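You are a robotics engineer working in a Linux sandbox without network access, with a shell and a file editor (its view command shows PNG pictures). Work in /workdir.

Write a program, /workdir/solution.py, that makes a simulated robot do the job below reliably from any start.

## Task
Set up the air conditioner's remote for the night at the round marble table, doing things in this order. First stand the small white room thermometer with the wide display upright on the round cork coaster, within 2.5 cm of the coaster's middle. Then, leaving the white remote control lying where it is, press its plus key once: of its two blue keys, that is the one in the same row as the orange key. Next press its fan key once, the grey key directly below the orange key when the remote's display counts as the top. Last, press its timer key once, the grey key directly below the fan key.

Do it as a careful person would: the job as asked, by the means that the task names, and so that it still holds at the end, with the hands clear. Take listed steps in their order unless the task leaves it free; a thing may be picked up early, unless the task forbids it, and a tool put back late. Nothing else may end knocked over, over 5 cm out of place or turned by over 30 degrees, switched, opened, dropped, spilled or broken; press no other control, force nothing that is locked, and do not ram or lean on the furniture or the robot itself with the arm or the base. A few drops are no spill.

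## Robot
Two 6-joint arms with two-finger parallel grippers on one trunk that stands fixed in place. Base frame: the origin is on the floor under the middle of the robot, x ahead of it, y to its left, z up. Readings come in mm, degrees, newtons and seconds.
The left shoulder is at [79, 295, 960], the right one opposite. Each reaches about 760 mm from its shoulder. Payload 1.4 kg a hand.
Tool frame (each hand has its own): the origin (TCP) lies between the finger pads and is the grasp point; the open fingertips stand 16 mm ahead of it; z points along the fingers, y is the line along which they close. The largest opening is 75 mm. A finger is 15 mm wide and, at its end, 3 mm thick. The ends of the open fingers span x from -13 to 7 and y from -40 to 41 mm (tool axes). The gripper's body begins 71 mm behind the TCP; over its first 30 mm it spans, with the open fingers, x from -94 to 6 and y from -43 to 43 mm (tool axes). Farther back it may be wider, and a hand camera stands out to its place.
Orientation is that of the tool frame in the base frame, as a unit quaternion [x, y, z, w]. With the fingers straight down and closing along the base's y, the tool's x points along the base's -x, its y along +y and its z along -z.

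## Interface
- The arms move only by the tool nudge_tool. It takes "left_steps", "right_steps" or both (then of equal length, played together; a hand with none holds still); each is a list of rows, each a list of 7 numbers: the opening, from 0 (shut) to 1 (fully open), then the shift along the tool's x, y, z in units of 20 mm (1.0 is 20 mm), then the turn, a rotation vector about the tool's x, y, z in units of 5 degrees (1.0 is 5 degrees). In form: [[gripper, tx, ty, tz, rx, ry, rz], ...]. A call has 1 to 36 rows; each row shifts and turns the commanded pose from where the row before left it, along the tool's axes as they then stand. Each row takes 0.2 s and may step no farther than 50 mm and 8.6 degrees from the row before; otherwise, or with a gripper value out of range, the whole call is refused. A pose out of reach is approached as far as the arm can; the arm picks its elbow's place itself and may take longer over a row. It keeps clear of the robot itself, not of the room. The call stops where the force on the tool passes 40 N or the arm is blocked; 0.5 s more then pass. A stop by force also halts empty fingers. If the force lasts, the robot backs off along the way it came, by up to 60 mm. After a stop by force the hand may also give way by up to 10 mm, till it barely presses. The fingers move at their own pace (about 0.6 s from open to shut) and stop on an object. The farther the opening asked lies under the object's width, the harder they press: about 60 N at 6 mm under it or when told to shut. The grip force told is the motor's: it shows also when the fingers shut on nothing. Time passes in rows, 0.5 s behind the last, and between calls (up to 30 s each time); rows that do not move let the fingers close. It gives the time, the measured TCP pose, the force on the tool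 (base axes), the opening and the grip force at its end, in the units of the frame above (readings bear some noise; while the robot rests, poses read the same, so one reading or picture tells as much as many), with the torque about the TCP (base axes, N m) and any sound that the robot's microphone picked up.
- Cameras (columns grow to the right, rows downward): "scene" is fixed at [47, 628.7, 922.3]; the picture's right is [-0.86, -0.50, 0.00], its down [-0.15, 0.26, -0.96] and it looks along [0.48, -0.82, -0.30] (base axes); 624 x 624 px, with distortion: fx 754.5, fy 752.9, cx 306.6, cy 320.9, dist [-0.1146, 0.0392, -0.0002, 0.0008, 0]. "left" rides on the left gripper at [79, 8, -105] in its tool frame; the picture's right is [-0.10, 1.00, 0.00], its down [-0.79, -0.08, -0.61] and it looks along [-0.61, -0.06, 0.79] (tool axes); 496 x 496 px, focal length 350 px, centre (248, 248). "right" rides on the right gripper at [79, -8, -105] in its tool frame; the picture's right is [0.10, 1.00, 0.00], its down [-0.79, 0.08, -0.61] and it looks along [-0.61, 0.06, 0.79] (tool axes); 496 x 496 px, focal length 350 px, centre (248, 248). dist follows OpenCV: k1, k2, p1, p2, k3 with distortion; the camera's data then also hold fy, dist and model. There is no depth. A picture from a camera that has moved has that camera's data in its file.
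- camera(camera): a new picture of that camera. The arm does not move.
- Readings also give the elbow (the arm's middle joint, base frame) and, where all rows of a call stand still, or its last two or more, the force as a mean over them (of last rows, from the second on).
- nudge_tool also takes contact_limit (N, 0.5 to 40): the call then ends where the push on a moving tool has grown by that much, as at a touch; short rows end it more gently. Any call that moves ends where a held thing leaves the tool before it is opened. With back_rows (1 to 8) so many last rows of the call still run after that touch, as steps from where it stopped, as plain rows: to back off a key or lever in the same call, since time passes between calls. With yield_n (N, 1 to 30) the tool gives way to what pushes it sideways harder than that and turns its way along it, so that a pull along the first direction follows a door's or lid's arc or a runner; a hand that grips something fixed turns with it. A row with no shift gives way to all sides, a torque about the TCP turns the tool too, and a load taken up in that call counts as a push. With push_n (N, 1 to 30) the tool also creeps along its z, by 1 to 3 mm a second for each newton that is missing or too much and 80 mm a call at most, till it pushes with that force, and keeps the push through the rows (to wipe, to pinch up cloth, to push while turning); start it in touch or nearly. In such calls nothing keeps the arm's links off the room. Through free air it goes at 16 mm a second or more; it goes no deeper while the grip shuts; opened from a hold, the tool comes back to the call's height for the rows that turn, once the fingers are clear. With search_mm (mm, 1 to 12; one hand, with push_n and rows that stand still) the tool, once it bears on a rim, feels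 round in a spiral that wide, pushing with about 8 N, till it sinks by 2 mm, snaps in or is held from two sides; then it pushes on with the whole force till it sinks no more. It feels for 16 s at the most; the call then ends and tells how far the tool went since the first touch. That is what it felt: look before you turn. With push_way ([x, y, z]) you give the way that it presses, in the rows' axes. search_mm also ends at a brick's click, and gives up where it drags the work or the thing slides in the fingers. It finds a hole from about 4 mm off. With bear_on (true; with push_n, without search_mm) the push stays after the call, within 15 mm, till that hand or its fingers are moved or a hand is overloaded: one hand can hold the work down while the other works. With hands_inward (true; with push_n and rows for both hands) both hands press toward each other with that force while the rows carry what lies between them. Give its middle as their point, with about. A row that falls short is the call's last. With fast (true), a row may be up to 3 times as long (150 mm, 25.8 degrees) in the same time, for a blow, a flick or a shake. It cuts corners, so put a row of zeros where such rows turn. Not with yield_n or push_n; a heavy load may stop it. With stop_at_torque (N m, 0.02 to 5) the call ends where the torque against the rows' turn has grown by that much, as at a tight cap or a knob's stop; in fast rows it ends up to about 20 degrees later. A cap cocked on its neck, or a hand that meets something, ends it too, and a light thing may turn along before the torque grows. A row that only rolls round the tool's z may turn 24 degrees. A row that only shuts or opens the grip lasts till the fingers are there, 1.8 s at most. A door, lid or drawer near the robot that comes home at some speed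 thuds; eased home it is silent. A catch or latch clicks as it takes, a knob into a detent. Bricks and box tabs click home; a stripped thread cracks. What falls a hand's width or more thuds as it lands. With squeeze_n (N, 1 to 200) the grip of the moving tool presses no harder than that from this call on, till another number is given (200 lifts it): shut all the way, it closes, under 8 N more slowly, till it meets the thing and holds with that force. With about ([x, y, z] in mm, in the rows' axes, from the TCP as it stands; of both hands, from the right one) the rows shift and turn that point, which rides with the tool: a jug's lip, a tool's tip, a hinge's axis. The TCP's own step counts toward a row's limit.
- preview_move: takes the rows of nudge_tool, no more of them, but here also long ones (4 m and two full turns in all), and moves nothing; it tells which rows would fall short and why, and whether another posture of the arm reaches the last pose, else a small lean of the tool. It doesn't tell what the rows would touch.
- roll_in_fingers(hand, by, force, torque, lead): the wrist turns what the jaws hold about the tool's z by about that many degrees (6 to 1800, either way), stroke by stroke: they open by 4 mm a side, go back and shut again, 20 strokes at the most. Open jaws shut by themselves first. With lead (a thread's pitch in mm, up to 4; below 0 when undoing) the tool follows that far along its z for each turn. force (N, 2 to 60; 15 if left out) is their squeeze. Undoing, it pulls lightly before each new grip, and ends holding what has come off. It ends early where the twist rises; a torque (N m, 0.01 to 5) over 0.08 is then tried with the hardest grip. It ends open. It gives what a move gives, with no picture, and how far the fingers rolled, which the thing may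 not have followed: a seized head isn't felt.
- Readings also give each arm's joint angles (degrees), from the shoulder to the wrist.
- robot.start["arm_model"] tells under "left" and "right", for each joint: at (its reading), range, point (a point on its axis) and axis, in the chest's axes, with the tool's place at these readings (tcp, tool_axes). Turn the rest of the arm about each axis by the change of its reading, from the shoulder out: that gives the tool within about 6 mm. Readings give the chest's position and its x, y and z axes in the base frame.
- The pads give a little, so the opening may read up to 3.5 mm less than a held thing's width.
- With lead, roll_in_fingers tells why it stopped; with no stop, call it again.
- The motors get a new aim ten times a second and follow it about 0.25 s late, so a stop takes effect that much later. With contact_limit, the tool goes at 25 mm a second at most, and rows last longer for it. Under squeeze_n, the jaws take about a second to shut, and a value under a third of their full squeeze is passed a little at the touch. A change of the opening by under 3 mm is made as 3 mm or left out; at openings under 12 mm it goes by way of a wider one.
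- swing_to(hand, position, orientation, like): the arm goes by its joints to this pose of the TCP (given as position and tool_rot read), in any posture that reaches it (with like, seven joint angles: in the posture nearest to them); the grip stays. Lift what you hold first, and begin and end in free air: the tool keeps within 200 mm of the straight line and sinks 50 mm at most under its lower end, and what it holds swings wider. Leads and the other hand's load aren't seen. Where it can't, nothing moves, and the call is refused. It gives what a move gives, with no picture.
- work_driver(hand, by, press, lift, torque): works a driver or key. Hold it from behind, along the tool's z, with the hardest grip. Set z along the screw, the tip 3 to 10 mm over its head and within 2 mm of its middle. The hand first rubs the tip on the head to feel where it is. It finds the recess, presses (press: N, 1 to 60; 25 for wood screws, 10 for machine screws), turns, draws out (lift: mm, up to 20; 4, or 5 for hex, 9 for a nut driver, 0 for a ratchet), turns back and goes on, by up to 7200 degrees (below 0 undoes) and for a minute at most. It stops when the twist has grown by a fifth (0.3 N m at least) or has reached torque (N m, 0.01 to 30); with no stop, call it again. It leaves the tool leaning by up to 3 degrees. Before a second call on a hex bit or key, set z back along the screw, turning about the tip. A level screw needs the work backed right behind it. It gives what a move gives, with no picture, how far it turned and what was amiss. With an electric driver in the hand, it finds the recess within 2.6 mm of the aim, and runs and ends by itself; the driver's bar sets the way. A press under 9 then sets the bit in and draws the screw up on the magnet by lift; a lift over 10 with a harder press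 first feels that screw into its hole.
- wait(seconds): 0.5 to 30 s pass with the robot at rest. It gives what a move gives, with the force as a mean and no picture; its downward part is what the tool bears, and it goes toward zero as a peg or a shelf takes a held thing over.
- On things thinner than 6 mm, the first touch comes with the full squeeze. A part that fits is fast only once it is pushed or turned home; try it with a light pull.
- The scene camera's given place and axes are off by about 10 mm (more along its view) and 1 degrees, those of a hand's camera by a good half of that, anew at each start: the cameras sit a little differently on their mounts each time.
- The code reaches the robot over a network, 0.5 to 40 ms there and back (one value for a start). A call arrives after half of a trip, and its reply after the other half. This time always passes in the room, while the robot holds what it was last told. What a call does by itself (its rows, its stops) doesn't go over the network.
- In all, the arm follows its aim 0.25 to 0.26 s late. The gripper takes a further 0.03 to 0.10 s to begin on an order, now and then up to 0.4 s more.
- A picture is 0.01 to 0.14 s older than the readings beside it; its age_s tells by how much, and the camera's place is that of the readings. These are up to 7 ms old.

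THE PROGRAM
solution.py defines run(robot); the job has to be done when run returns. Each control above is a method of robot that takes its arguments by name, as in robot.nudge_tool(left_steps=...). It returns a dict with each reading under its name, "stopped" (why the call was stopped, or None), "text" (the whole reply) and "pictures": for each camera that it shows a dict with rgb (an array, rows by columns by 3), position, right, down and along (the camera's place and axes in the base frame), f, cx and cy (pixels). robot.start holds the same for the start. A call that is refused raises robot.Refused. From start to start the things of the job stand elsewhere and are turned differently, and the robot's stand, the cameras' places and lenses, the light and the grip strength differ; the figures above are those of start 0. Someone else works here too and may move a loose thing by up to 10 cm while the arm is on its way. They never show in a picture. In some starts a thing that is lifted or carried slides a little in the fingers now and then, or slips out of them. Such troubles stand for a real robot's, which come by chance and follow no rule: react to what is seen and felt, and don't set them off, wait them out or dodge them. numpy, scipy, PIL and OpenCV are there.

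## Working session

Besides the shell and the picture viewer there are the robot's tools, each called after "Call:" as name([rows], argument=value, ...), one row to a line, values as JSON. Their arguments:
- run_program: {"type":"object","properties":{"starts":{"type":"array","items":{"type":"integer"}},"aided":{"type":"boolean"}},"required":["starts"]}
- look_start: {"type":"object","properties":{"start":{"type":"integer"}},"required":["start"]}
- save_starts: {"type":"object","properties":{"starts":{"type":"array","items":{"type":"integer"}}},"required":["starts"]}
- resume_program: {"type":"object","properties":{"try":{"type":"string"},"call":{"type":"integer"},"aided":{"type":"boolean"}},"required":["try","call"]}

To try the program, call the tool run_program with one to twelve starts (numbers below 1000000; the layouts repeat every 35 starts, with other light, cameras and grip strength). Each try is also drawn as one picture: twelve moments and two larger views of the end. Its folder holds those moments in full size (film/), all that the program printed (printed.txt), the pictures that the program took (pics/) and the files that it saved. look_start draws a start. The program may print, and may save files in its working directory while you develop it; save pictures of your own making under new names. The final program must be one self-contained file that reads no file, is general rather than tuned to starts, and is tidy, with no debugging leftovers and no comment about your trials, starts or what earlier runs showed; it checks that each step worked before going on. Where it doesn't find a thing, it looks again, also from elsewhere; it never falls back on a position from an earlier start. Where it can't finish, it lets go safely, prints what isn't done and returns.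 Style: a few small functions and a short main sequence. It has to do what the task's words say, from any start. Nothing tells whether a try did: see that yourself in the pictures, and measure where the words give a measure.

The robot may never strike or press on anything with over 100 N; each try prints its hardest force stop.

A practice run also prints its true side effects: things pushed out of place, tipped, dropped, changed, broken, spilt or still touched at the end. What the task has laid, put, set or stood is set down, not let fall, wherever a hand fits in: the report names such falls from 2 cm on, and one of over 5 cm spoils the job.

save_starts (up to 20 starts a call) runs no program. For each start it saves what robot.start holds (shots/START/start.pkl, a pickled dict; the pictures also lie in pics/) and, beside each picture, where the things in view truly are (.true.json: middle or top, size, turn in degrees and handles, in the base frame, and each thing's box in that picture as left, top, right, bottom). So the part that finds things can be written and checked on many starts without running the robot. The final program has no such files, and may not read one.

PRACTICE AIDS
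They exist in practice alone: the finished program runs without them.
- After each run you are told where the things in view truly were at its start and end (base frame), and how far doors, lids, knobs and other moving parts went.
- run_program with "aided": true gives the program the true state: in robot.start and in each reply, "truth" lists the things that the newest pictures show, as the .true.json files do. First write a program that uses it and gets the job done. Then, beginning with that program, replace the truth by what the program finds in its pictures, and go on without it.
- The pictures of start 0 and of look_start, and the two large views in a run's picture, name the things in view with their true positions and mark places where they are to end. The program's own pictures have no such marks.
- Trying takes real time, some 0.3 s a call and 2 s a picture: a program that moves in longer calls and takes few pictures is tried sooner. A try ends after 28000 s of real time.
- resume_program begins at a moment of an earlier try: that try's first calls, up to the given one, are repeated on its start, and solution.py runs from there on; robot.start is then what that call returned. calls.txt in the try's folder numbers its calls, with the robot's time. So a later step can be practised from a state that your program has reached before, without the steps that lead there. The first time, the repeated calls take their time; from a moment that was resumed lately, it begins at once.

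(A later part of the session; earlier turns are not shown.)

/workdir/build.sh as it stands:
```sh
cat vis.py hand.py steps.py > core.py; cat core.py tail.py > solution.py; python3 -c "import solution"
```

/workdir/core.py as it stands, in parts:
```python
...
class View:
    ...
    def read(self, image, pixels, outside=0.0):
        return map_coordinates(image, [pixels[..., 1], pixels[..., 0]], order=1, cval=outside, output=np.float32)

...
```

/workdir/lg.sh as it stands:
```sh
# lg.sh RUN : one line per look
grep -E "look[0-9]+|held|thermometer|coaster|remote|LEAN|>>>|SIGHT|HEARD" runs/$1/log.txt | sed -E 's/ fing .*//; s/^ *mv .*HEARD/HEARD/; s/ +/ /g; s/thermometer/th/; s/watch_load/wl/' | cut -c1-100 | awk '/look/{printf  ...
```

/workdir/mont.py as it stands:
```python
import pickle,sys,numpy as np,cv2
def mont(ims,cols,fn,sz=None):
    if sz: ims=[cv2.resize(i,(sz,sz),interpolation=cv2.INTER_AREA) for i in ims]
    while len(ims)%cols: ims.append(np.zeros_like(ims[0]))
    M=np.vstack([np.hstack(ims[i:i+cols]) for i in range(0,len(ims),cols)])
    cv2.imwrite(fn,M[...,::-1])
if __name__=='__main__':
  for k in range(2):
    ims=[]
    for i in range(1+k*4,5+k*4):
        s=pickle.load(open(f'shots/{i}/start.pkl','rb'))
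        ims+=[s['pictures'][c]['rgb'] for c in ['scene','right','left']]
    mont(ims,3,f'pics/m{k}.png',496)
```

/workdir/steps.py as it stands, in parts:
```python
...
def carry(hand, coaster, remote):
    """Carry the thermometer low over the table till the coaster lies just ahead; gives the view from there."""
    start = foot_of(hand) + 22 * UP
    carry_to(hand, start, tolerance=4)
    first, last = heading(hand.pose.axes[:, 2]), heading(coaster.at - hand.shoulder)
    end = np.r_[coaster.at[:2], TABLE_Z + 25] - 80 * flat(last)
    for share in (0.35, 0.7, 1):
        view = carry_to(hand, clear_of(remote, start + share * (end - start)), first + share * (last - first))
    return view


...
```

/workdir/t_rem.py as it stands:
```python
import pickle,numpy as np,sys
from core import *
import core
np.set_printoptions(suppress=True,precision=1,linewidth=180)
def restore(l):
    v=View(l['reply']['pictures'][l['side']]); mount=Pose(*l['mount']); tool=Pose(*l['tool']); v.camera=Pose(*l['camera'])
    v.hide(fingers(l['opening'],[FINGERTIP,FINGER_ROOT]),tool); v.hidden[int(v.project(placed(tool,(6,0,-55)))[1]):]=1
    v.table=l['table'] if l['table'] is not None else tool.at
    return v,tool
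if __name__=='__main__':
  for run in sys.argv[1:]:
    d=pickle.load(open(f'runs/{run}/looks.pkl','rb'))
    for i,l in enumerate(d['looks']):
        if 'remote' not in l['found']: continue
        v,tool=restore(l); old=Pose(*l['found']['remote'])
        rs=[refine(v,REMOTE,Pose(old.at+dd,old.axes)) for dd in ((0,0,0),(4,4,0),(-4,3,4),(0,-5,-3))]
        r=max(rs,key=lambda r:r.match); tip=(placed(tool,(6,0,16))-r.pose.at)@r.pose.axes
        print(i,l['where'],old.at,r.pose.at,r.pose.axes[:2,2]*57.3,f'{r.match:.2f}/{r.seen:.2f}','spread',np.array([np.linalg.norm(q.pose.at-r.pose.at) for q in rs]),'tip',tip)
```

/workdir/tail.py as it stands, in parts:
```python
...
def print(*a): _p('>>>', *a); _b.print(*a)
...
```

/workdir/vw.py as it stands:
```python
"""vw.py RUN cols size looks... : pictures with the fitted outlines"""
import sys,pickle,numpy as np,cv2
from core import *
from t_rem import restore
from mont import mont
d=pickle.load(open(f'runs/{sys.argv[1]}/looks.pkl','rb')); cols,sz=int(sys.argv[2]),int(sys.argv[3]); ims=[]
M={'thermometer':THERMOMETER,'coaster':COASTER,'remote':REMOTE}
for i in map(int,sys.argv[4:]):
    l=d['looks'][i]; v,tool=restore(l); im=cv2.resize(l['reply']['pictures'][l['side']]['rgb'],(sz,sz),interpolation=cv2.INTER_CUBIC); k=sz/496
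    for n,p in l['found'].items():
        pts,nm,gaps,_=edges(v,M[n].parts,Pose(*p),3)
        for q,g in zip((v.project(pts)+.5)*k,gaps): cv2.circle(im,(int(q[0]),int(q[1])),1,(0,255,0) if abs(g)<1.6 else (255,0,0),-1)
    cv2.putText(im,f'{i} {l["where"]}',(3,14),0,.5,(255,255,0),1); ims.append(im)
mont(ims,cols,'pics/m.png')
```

```bash
cd /workdir && sh lg.sh 038_start174 | head -34; sh lg.sh 038_start69 | head -18;  sh lg.sh 038_start104 | head -18
```

```text
 look0 left __init__ tcp [417.1 205.6 856.6] err [0. 0.] dz 0.0
 look1 right __init__ tcp [ 394.4 -213.3 851. ] err [0. 0.] dz 0.0
 look2 left survey tcp [397.3 143.9 843.3] err [0. 0.] dz 0.0 | remote 1.00/0.63 at [438.4 -59.5 550.3] yaw 1.7 up [ 0. -0.2] | th 0.99/0.49 at [522.7 54.3 554.2] yaw -2.4 up [ 0.8 -0.6] | coaster 0.96/1.00 at [687.4 67.5 545. ] yaw 2.4 up [ 1.6 -1.6] |LEAN (n
 look3 left grasp tcp [520.7 184.4 685.7] err [-1.9 -2.8] dz -0.6 | th 0.92/0.75 at [531.1 49.7 550.2] yaw -1.0 up [-1.2 1.4]
 look4 left grasp tcp [528.2 146. 657.2] err [-0.5 -1.6] dz 2.6 | th NONE ['0.36/0.52', '0.26/0.51', '0.22/0.53'] |>>> Starting over: the th is no longer where it was.
 look5 left survey tcp [340.9 122.9 847.3] err [-0.5 -1.6] dz 2.6 | remote 1.00/0.74 at [438.8 -60.1 550.2] yaw 1.8 up [ 0.1 -0.3] | th 0.97/0.46 at [470.9 86.7 552.6] yaw -5.1 up [ 1.1 -0.4] | coaster NONE ['0.73/0.28', '0.19/1.00', '0.00/0.36'] | coaster 0.7
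 look6 left grasp tcp [476.8 222.5 684.4] err [-1.9 -3.2] dz -4.8 | th 0.78/0.72 at [475.3 81.6 548.1] yaw -4.1 up [-1.2 1.4]
 look7 left grasp tcp [476.8 174.8 656.5] err [-0.5 -2.1] dz 0.5 | th 0.70/0.75 at [474.2 82.8 546.8] yaw -3.9 up [-0.3 0.1]
 look8 left grasp tcp [471.3 133.2 631.8] err [-0.4 -1.8] dz 3.8 | th 0.76/0.75 at [475. 85.3 547.9] yaw -4.1 up [-0.3 -0.2]
 look9 left grasp tcp [470.6 112.8 615.8] err [-0.6 -1.4] dz 5.8 | th 0.59/0.75 at [474.1 83.5 549.8] yaw -4.3 up [-0.1 -0.1]
 look10 left wl tcp [469.7 113.2 638. ] err [-0.7 -1.3] dz 5.9 | held 0.79/0.62 at [470.2 84.7 571.9] up [ 1.9 -0.6] moved [0.7 0. 0.2]
 look11 left wl tcp [506.5 113.9 639.7] err [-0.7 -1.3] dz 5.9 | held 0.69/0.61 at [522.1 89. 573.5] up [ 0.5 -0.2] moved [ 0.3 -0.3 -0.4]
 look12 left wl tcp [545.2 109.2 648.2] err [-0.7 -1.3] dz 5.9 | held 0.86/0.62 at [570.2 94. 582.5] up [-0.2 -0.5] moved [-0.5 0.4 0.3]
 look13 left wl tcp [583.1 100.2 644.3] err [-0.7 -1.3] dz 5.9 | held 0.88/0.62 at [613.5 94.2 579.1] up [-1.4 0.4] moved [ 0.4 -0.4 -0.2] | coaster NONE ['0.70/0.25', '0.67/0.26', '0.65/0.27'] |>>> Starting over: the coaster is no longer where it was. |>>> RE
 look14 left survey tcp [437.5 56. 844.9] err [-0.7 -1.3] dz 5.9 | remote 1.00/0.96 at [443.3 -58.1 550.4] yaw 1.8 up [-0.4 -0.5] | th NONE ['0.58/0.48', '0.52/0.52', '0.51/0.48'] | th 0.88/0.51 at [620.6 87.3 550.3] yaw 66.8 up [-3.4 3.8] | coaster 0.95/0.48 
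 look15 left grasp tcp [492.6 133.1 684.8] err [-2.1 -2.5] dz -0.5 | th 0.87/0.75 at [622.4 93.1 541.4] yaw 69.1 up [-5.2 1.5]
 look16 left grasp tcp [519.9 125.9 652.8] err [-0.6 2.7] dz 20.2 | th 0.94/0.76 at [614.5 94.2 550.5] yaw 68.1 up [-0.4 -0.5]
 look17 left grasp tcp [565.1 107.7 630.1] err [-1.1 3.1] dz 20.2 | th 0.82/0.76 at [616.7 91.3 555. ] yaw 68.0 up [-0.1 0.1]
 look18 left grasp tcp [588.7 95.6 618.2] err [-1. 3.2] dz 15.4 | th 0.83/0.75 at [617.4 91.6 552.7] yaw 68.6 up [-0.1 0.2]
 look19 left wl tcp [589.4 94.8 637.8] err [-0.8 3.4] dz 12.8 | held 0.81/0.61 at [613.7 91.4 572. ] up [ 2.9 -2.4] moved [ 0. -1.2 0.6]
 look20 left wl tcp [594. 93.6 644.6] err [-0.8 3.4] dz 12.8 | held 0.83/0.61 at [622. 87.5 580.5] up [-0.5 -0.1] moved [-0.1 -0. -0. ]
 look21 left wl tcp [590.8 101. 641.8] err [-0.8 3.4] dz 12.8 | held 0.83/0.61 at [618.9 95.5 577.8] up [-0.5 0.2] moved [-0.1 0. 0. ]
 look22 left wl tcp [590. 101.3 641.7] err [-0.8 3.4] dz 12.8 | held 0.81/0.61 at [617.9 96. 577.6] up [-0.4 0.3] moved [-0. -0. 0.] | coaster 0.53/0.37 at [681.4 79. 543.4] yaw 6.4 up [ 3.2 -0.7]
 look23 left wl tcp [631.3 88.6 643. ] err [-0.8 3.4] dz 19.4 | held 0.77/0.61 at [659.2 83.8 578.9] up [-0.2 0.2] moved [-0. 0. 0.] | coaster 0.81/0.73 at [686. 80.6 552.7] yaw 13.6 up [ 4. -1.5]
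 look24 left wl tcp [656.8 85.5 631.5] err [-0.8 3.4] dz 16.7 | held 0.80/0.61 at [684.5 81.2 567.2] up [-0. -0.1] moved [ 0.1 -0. 0. ] | coaster 0.81/0.77 at [687.8 80.3 550.2] yaw 0.7 up [ 6. -2.2]
 look25 left wl tcp [657.3 86.2 625.5] err [-0.8 3.4] dz 16.5 | held 0.79/0.61 at [685.2 81.7 561.1] up [ 0.4 -0.3] moved [ 0.5 -0.1 0. ] | coaster 0.87/0.78 at [688.5 80. 550.3] yaw 5.4 up [ 5.7 -2.3] |>>> RELEASE [([687.0, 80.0, 602.0], [555.0, 649.0], 7)] e
 look26 left stand_th tcp [604.8 106.2 674. ] err [-0.8 3.4] dz 16.2 | th 0.94/0.74 at [683.9 82.5 551.1] yaw 73.0 up [ 4.9 -2.1] | coaster 0.95/0.49 at [683.5 80.2 544.3] yaw -2.3 up [ 5.8 -2.5]
 look27 right survey tcp [ 394.6 -141.4 842.9] err [0. 0.] dz 0.0 | remote 1.00/0.78 at [443.6 -59.6 550.3] yaw 4.7 up [-0.2 0.1]
 look28 right hover tcp [492.8 -61.1 635.1] err [-1.8 -0.7] dz -1.4 | remote 0.99/0.91 at [446.1 -59.5 552.5] yaw 5.4 up [-0.5 0.9] |SIGHT plus 42.0 [ 3.8 -0.2 0. ] lean 33
 look29 right hover tcp [487. -63.8 622.7] err [-1.8 -0.7] dz -1.4 | remote 1.00/1.00 at [445.5 -59.3 552. ] yaw 5.2 up [-0.4 0.9] |SIGHT plus 30.2 [ 1. -0.1 0. ] lean 32
 look30 right hover tcp [477.5 -68.6 609.9] err [-1.8 -0.7] dz -1.4 | remote 1.00/0.94 at [445. -58.7 552. ] yaw 5.3 up [-0.4 0.7] |SIGHT plus 17.3 [1.2 0.3 0. ] lean 30
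 look31 right hover tcp [472.3 -71.1 603.1] err [-1.8 -0.7] dz -1.4 | remote 1.00/0.89 at [444.3 -58.6 551.7] yaw 5.3 up [-0.3 0.7] |SIGHT plus 10.8 [0.8 0.5 0. ] lean 29 |HEARD click 
 look32 right hover tcp [469.7 -22.7 636.5] err [-1.8 -0.7] dz -1.4 | remote 0.99/0.88 at [446.6 -56.8 553.8] yaw 5.1 up [-0.6 0.9] |SIGHT fan 42.9 [ 3.6 -0.1 0. ] lean 33

 look0 left __init__ tcp [423.1 187.7 863.1] err [0. 0.] dz 0.0
 look1 right __init__ tcp [ 399.3 -205.1 758.6] err [0. 0.] dz 0.0
 look2 left survey tcp [395.8 144.4 838.3] err [0. 0.] dz 0.0 | remote 1.00/0.59 at [437.6 -59. 550.4] yaw 1.5 up [ 0. -0.3] | th 0.97/0.49 at [522.7 54.4 554.1] yaw -2.7 up [ 0.6 -0.8] | coaster 0.97/1.00 at [687.4 66.8 545.1] yaw 2.4 up [ 1.7 -2. ] |LEAN (np
 look3 left grasp tcp [526. 183. 692.] err [-1.1 -3.1] dz -1.0 | th 0.87/0.75 at [531.4 51.9 548.2] yaw -1.7 up [-1.2 0.6]
 look4 left grasp tcp [527.2 147.7 655.3] err [-0.6 -1.8] dz 2.2 | th 0.86/0.76 at [528.6 50.5 547.1] yaw -1.9 up [-0.1 -0.1]
 look5 left grasp tcp [526.7 100.5 630.5] err [-0.6 -1.7] dz 5.0 | th 0.84/0.76 at [531.8 53.5 549. ] yaw -1.8 up [-0.3 -0.2]
 look6 left grasp tcp [525.1 82.2 616.4] err [-0.8 -1.5] dz 5.9 | th 0.65/0.76 at [530.8 51.9 549. ] yaw -2.0 up [-0.1 -0.1]
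 look7 left wl tcp [528.3 80.8 641.9] err [-1. -1.4] dz 6.8 | held 0.82/0.58 at [530.9 51.5 573.7] up [ 1.6 -1.2] moved [-0.8 -1.6 0.5]
 look8 left wl tcp [538.9 92.5 639.7] err [-1. -1.4] dz 6.8 | held 0.75/0.57 at [555.7 67.2 572. ] up [ 0.9 -0.1] moved [-0.1 -0. 0. ]
 look9 left wl tcp [562.1 98. 641.5] err [-1. -1.4] dz 6.8 | held 0.96/0.57 at [588.1 82.3 573.9] up [ 0.2 -0.5] moved [-0.3 0.1 0. ]
 look10 left wl tcp [583.5 99.5 650.6] err [-1. -1.4] dz 6.8 | held 0.89/0.57 at [615.2 93.7 584. ] up [-1.3 0.6] moved [0.2 0. 0.1] | coaster 0.97/0.45 at [687.6 76.1 545.3] yaw 5.9 up [ 0.9 -0.5]
 look11 left wl tcp [636. 83.1 647.8] err [-1. -1.4] dz 11.5 | held 0.90/0.57 at [667. 78.3 580.7] up [-0.6 0.1] moved [0. 0.1 0. ] | coaster 0.95/0.52 at [693.5 79.9 548.2] yaw 4.0 up [ 0.8 -1.2]
 look12 left wl tcp [661.6 85.8 634.5] err [-1. -1.4] dz 13.4 | held 0.87/0.57 at [691.9 81.7 567.2] up [-0.1 0. ] moved [-0.1 0.1 0. ] | coaster 0.91/0.62 at [694. 80.3 550.3] yaw 5.4 up [ 1.6 -1.9]
 look13 left wl tcp [662. 85.9 629.1] err [-1. -1.4] dz 13.1 | held 0.88/0.57 at [692.1 81.5 561.7] up [0.2 0.1] moved [ 0.1 -0.1 0. ] | coaster 0.94/0.79 at [694.4 79.8 549.7] yaw 7.1 up [ 1.4 -1.9] |>>> RELEASE [([691.0, 78.0, 600.0], [556.0, 644.0], 2)] el 
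 look14 left stand_th tcp [609.4 105.2 674.1] err [-1. -1.4] dz 13.4 | th 0.91/0.75 at [696.4 79.4 555.8] yaw 70.8 up [ 0.7 -1.8] | coaster 0.95/0.80 at [693.3 79.2 548.7] yaw 34.0 up [ 1.3 -2. ]
 look15 right survey tcp [ 396.7 -144.9 847.7] err [0. 0.] dz 0.0 | remote 1.00/0.86 at [442.9 -60.7 551. ] yaw 4.6 up [-0.2 0.2]
 look16 right hover tcp [493.3 -60.3 637.8] err [-1.9 -0.3] dz -1.6 | remote 1.00/0.88 at [445.5 -60.5 552.7] yaw 5.1 up [-0.4 1. ] |SIGHT plus 44.6 [ 3.3 -1.1 0. ] lean 33

 look0 left __init__ tcp [425.6 163.1 832.5] err [0. 0.] dz 0.0
 look1 right __init__ tcp [ 411.9 -184. 850.1] err [0. 0.] dz 0.0
 look2 left survey tcp [394.1 145. 836.2] err [0. 0.] dz 0.0 | remote 1.00/0.58 at [437.9 -59.3 550.6] yaw 1.7 up [ 0. -0.3] | th 0.98/0.48 at [522.3 54.1 554.6] yaw -2.6 up [ 0.7 -0.4] | coaster 0.97/1.00 at [687.1 67.5 545.3] yaw 4.2 up [ 1.5 -1.5] |LEAN (np
 look3 left grasp tcp [528.4 184.6 693.5] err [-1. -2.4] dz -0.7 | th 0.94/0.76 at [529.5 51.1 548.9] yaw -1.4 up [-0.6 1.1]
 look4 left grasp tcp [528.1 145.2 658.4] err [ 0.1 -1.8] dz 3.0 | th 0.90/0.76 at [528. 51.3 547.4] yaw -1.6 up [-0.1 -0.1]
 look5 left grasp tcp [524.6 102.7 631. ] err [ 0. -1.6] dz 5.5 | th 0.90/0.76 at [530.6 54.2 548.9] yaw -1.5 up [-0.1 -0.2]
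 look6 left grasp tcp [526.6 82.8 616.8] err [-0.2 -1.5] dz 6.4 | th 0.75/0.77 at [530.4 52.7 549.5] yaw -1.6 up [ 0. -0.]
 look7 left wl tcp [523.1 83.6 638.6] err [-0.2 -1.5] dz 6.9 | held 0.89/0.57 at [525.1 53.9 570.6] up [ 2.2 -0.8] moved [ 1. -2.1 0.4]
 look8 left wl tcp [543.1 94.3 642.3] err [-0.2 -1.5] dz 6.9 | held 0.80/0.58 at [559.8 69.1 574.8] up [ 0.6 -0.2] moved [-0.2 0.3 0.1]
 look9 left wl tcp [560.6 97.5 641.4] err [-0.2 -1.5] dz 6.9 | held 0.96/0.58 at [586.7 81.8 573.8] up [ 0.2 -0.6] moved [ 0. -0.1 -0.2]
 look10 left wl tcp [584.3 100.5 651. ] err [-0.2 -1.5] dz 6.9 | held 0.91/0.57 at [616. 94.2 584.4] up [-1.3 0.7] moved [0.1 0. 0.1] | coaster 0.97/0.37 at [688.2 76.9 545.8] yaw -4.3 up [ 0.3 -0.8]
 look11 left wl tcp [635.1 84.3 649.4] err [-0.2 -1.5] dz 11.1 | held 0.89/0.57 at [666.1 79.2 582.3] up [-0.6 0.1] moved [ 0.1 -0. 0.1] | coaster 0.97/0.42 at [693.5 78.8 548.4] yaw 1.1 up [ 0.6 -2.3]
 look12 left wl tcp [659.6 83.5 633.5] err [-0.2 -1.5] dz 12.7 | held 0.90/0.58 at [690. 78.9 566.2] up [-0.1 -0. ] moved [-0.1 0.1 -0. ] | coaster 0.89/0.51 at [694.2 80.4 550.2] yaw 1.3 up [ 0.9 -2.5]
 look13 left wl tcp [661.6 85.6 628.5] err [-0.2 -1.5] dz 12.6 | held 0.89/0.57 at [691.6 80.7 561. ] up [0.2 0.1] moved [ 0.2 -0. 0. ] | coaster 0.90/0.62 at [694.4 80.4 549.4] yaw 4.2 up [ 0.8 -2.3] |>>> RELEASE [([694.0, 78.0, 600.0], [556.0, 644.0], 3)] el
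 look14 left stand_th tcp [610.9 105.3 674.7] err [-0.2 -1.5] dz 13.1 | th 0.92/0.76 at [700.2 80.4 556.4] yaw 71.0 up [-0.2 -1.9] | coaster 0.98/0.55 at [694.2 80.7 549.3] yaw -1.9 up [ 0.7 -2.5]
 look15 right survey tcp [ 397.5 -139.8 847.4] err [0. 0.] dz 0.0 | remote 1.00/0.82 at [443.1 -60.9 551. ] yaw 5.1 up [-0.2 0.1]
 look16 right hover tcp [489.3 -65.8 633.7] err [-2.6 -0.5] dz -1.2 | remote 1.00/1.00 at [446.1 -61.3 552.2] yaw 6.1 up [-0.6 1.2] |SIGHT plus 40.8 [7.8 0.7 0. ] lean 33
```

```bash
cd /workdir && python3 vw.py 038_start174 3 496 13 22 23 24 25 26 && cp pics/m.png pics/m1.png
```

```text
(no output)
```

View /workdir/pics/m1.png

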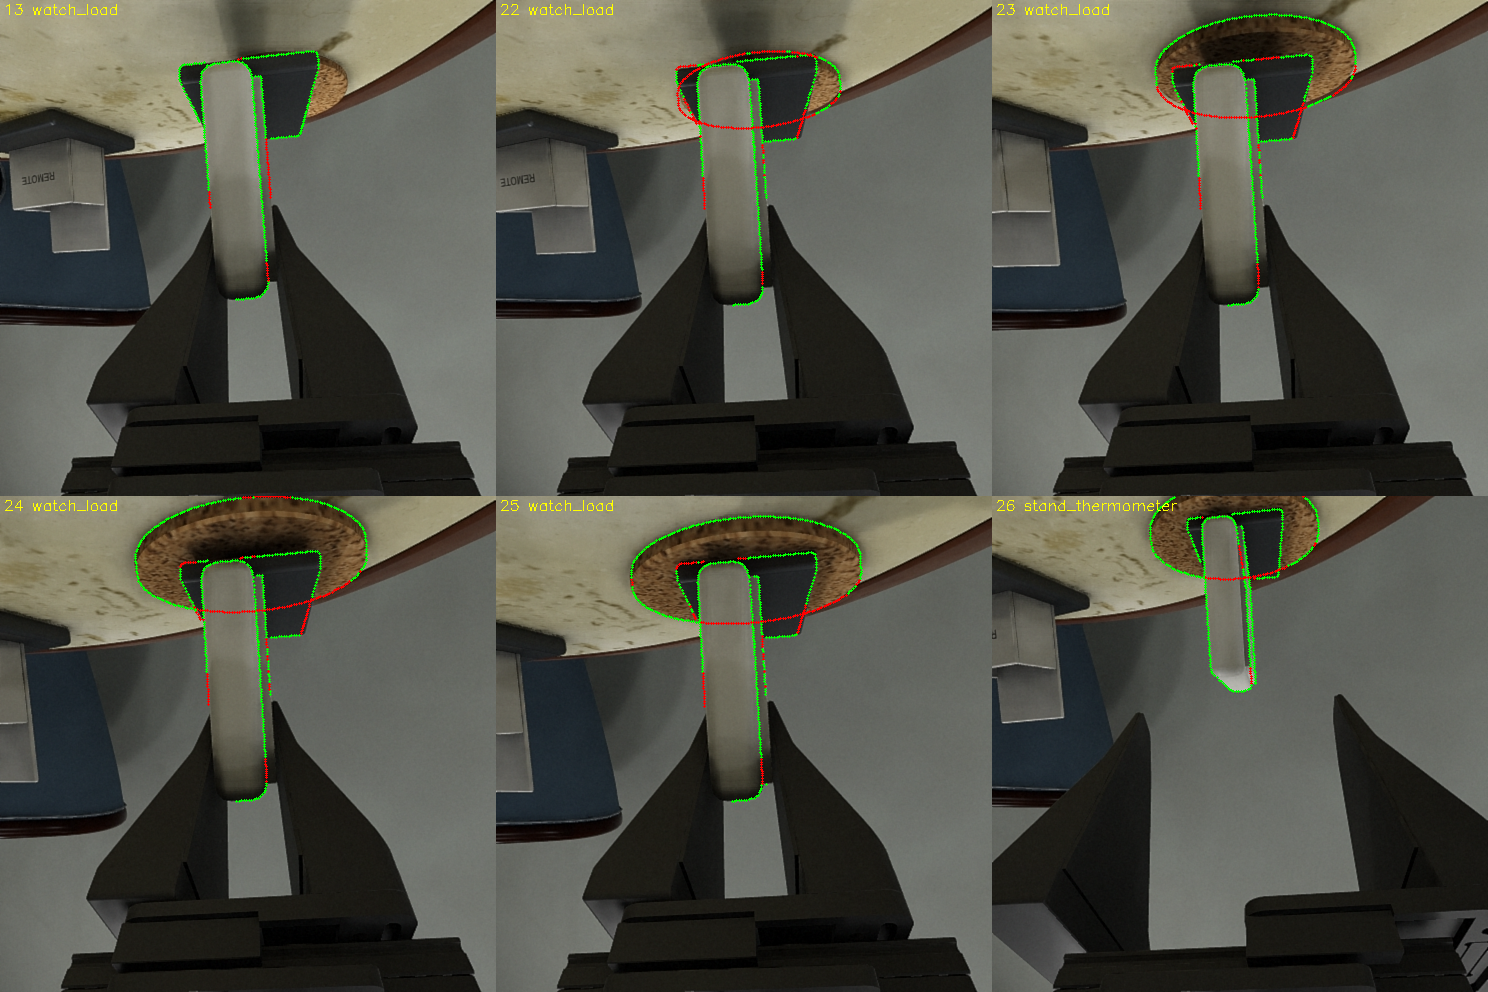

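```bash
cd /workdir && python3 - <<'EOF'
import numpy as np,glob,re
R=[]
for f in sorted(glob.glob('runs/02[1-9]*/log.txt')+glob.glob('runs/03*/log.txt')):
    t=open(f).read().split('\n'); lean=None; held=None
    for i,l in enumerate(t):
        if l.startswith('LEAN'): lean=float(re.findall(r'\d+\.?\d*',l.replace('float64',''))[0])
        if m:=re.search(r'held \S+ at \[(.*?)\]',l):
            held=np.array(m.group(1).split(),float)
            if m:=re.search(r'coaster ([\d.]+)/([\d.]+) at \[(.*?)\]',t[i+1]):
                c=np.array(m.group(3).split(),float); R.append((lean,np.linalg.norm((c-held)[:2]),held[2]-c[2],float(m.group(1)),float(m.group(2)),f[5:8]=='038'))
R=np.array(R)
for lo,hi,sb in ((0,31,0),(31,40,0),(40,46,0),(46,51,0),(46,51,1)):
    for a,b in ((60,150),(15,60),(0,15)):
        r=R[(R[:,0]>=lo)&(R[:,0]<hi)&(R[:,1]>=a)&(R[:,1]<b)&(R[:,5]==sb)]
        if len(r): print(lo,hi,sb,'gap',a,b,len(r),'h',np.quantile(r[:,2],[0,.5,1]).round(),'match',np.quantile(r[:,3],[0,.5]).round(2),'seen',np.quantile(r[:,4],[0,.5]).round(2))
EOF
```

```text
0 31 0 gap 60 150 10 h [25. 27. 38.] match [1. 1.] seen [0.4  0.44]
0 31 0 gap 15 60 10 h [19. 25. 35.] match [0.97 1.  ] seen [0.53 0.68]
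0 31 0 gap 0 15 13 h [12. 15. 17.] match [0.92 0.99] seen [0.46 0.58]
31 40 0 gap 60 150 11 h [21. 28. 36.] match [0.76 1.  ] seen [0.34 0.41]
31 40 0 gap 15 60 11 h [14. 24. 39.] match [0.9  0.99] seen [0.25 0.68]
31 40 0 gap 0 15 18 h [10. 15. 20.] match [0.99 1.  ] seen [0.38 0.47]
40 46 0 gap 60 150 14 h [24. 31. 35.] match [0.65 1.  ] seen [0.31 0.39]
40 46 0 gap 15 60 10 h [18. 25. 30.] match [0.97 0.98] seen [0.42 0.56]
40 46 0 gap 0 15 23 h [ 9. 14. 35.] match [0.97 1.  ] seen [0.21 0.43]
46 51 0 gap 60 150 12 h [23. 33. 49.] match [0.78 0.98] seen [0.2  0.32]
46 51 0 gap 15 60 12 h [21. 25. 28.] match [0.93 0.96] seen [0.26 0.34]
46 51 0 gap 0 15 13 h [ 9. 13. 17.] match [0.82 0.99] seen [0.28 0.36]
46 51 1 gap 60 150 3 h [34. 39. 39.] match [0.53 0.97] seen [0.37 0.37]
46 51 1 gap 15 60 3 h [26. 32. 34.] match [0.81 0.95] seen [0.42 0.52]
46 51 1 gap 0 15 6 h [11. 14. 17.] match [0.81 0.9 ] seen [0.51 0.7 ]
```

```bash
cd /workdir && sed -i 's/ - 80 \* flat(last)/ - 50 * flat(last)/' steps.py && sh build.sh && grep -n "flat(last)" steps.py
```

```text
148:    end = np.r_[coaster.at[:2], TABLE_Z + 25] - 50 * flat(last)
```

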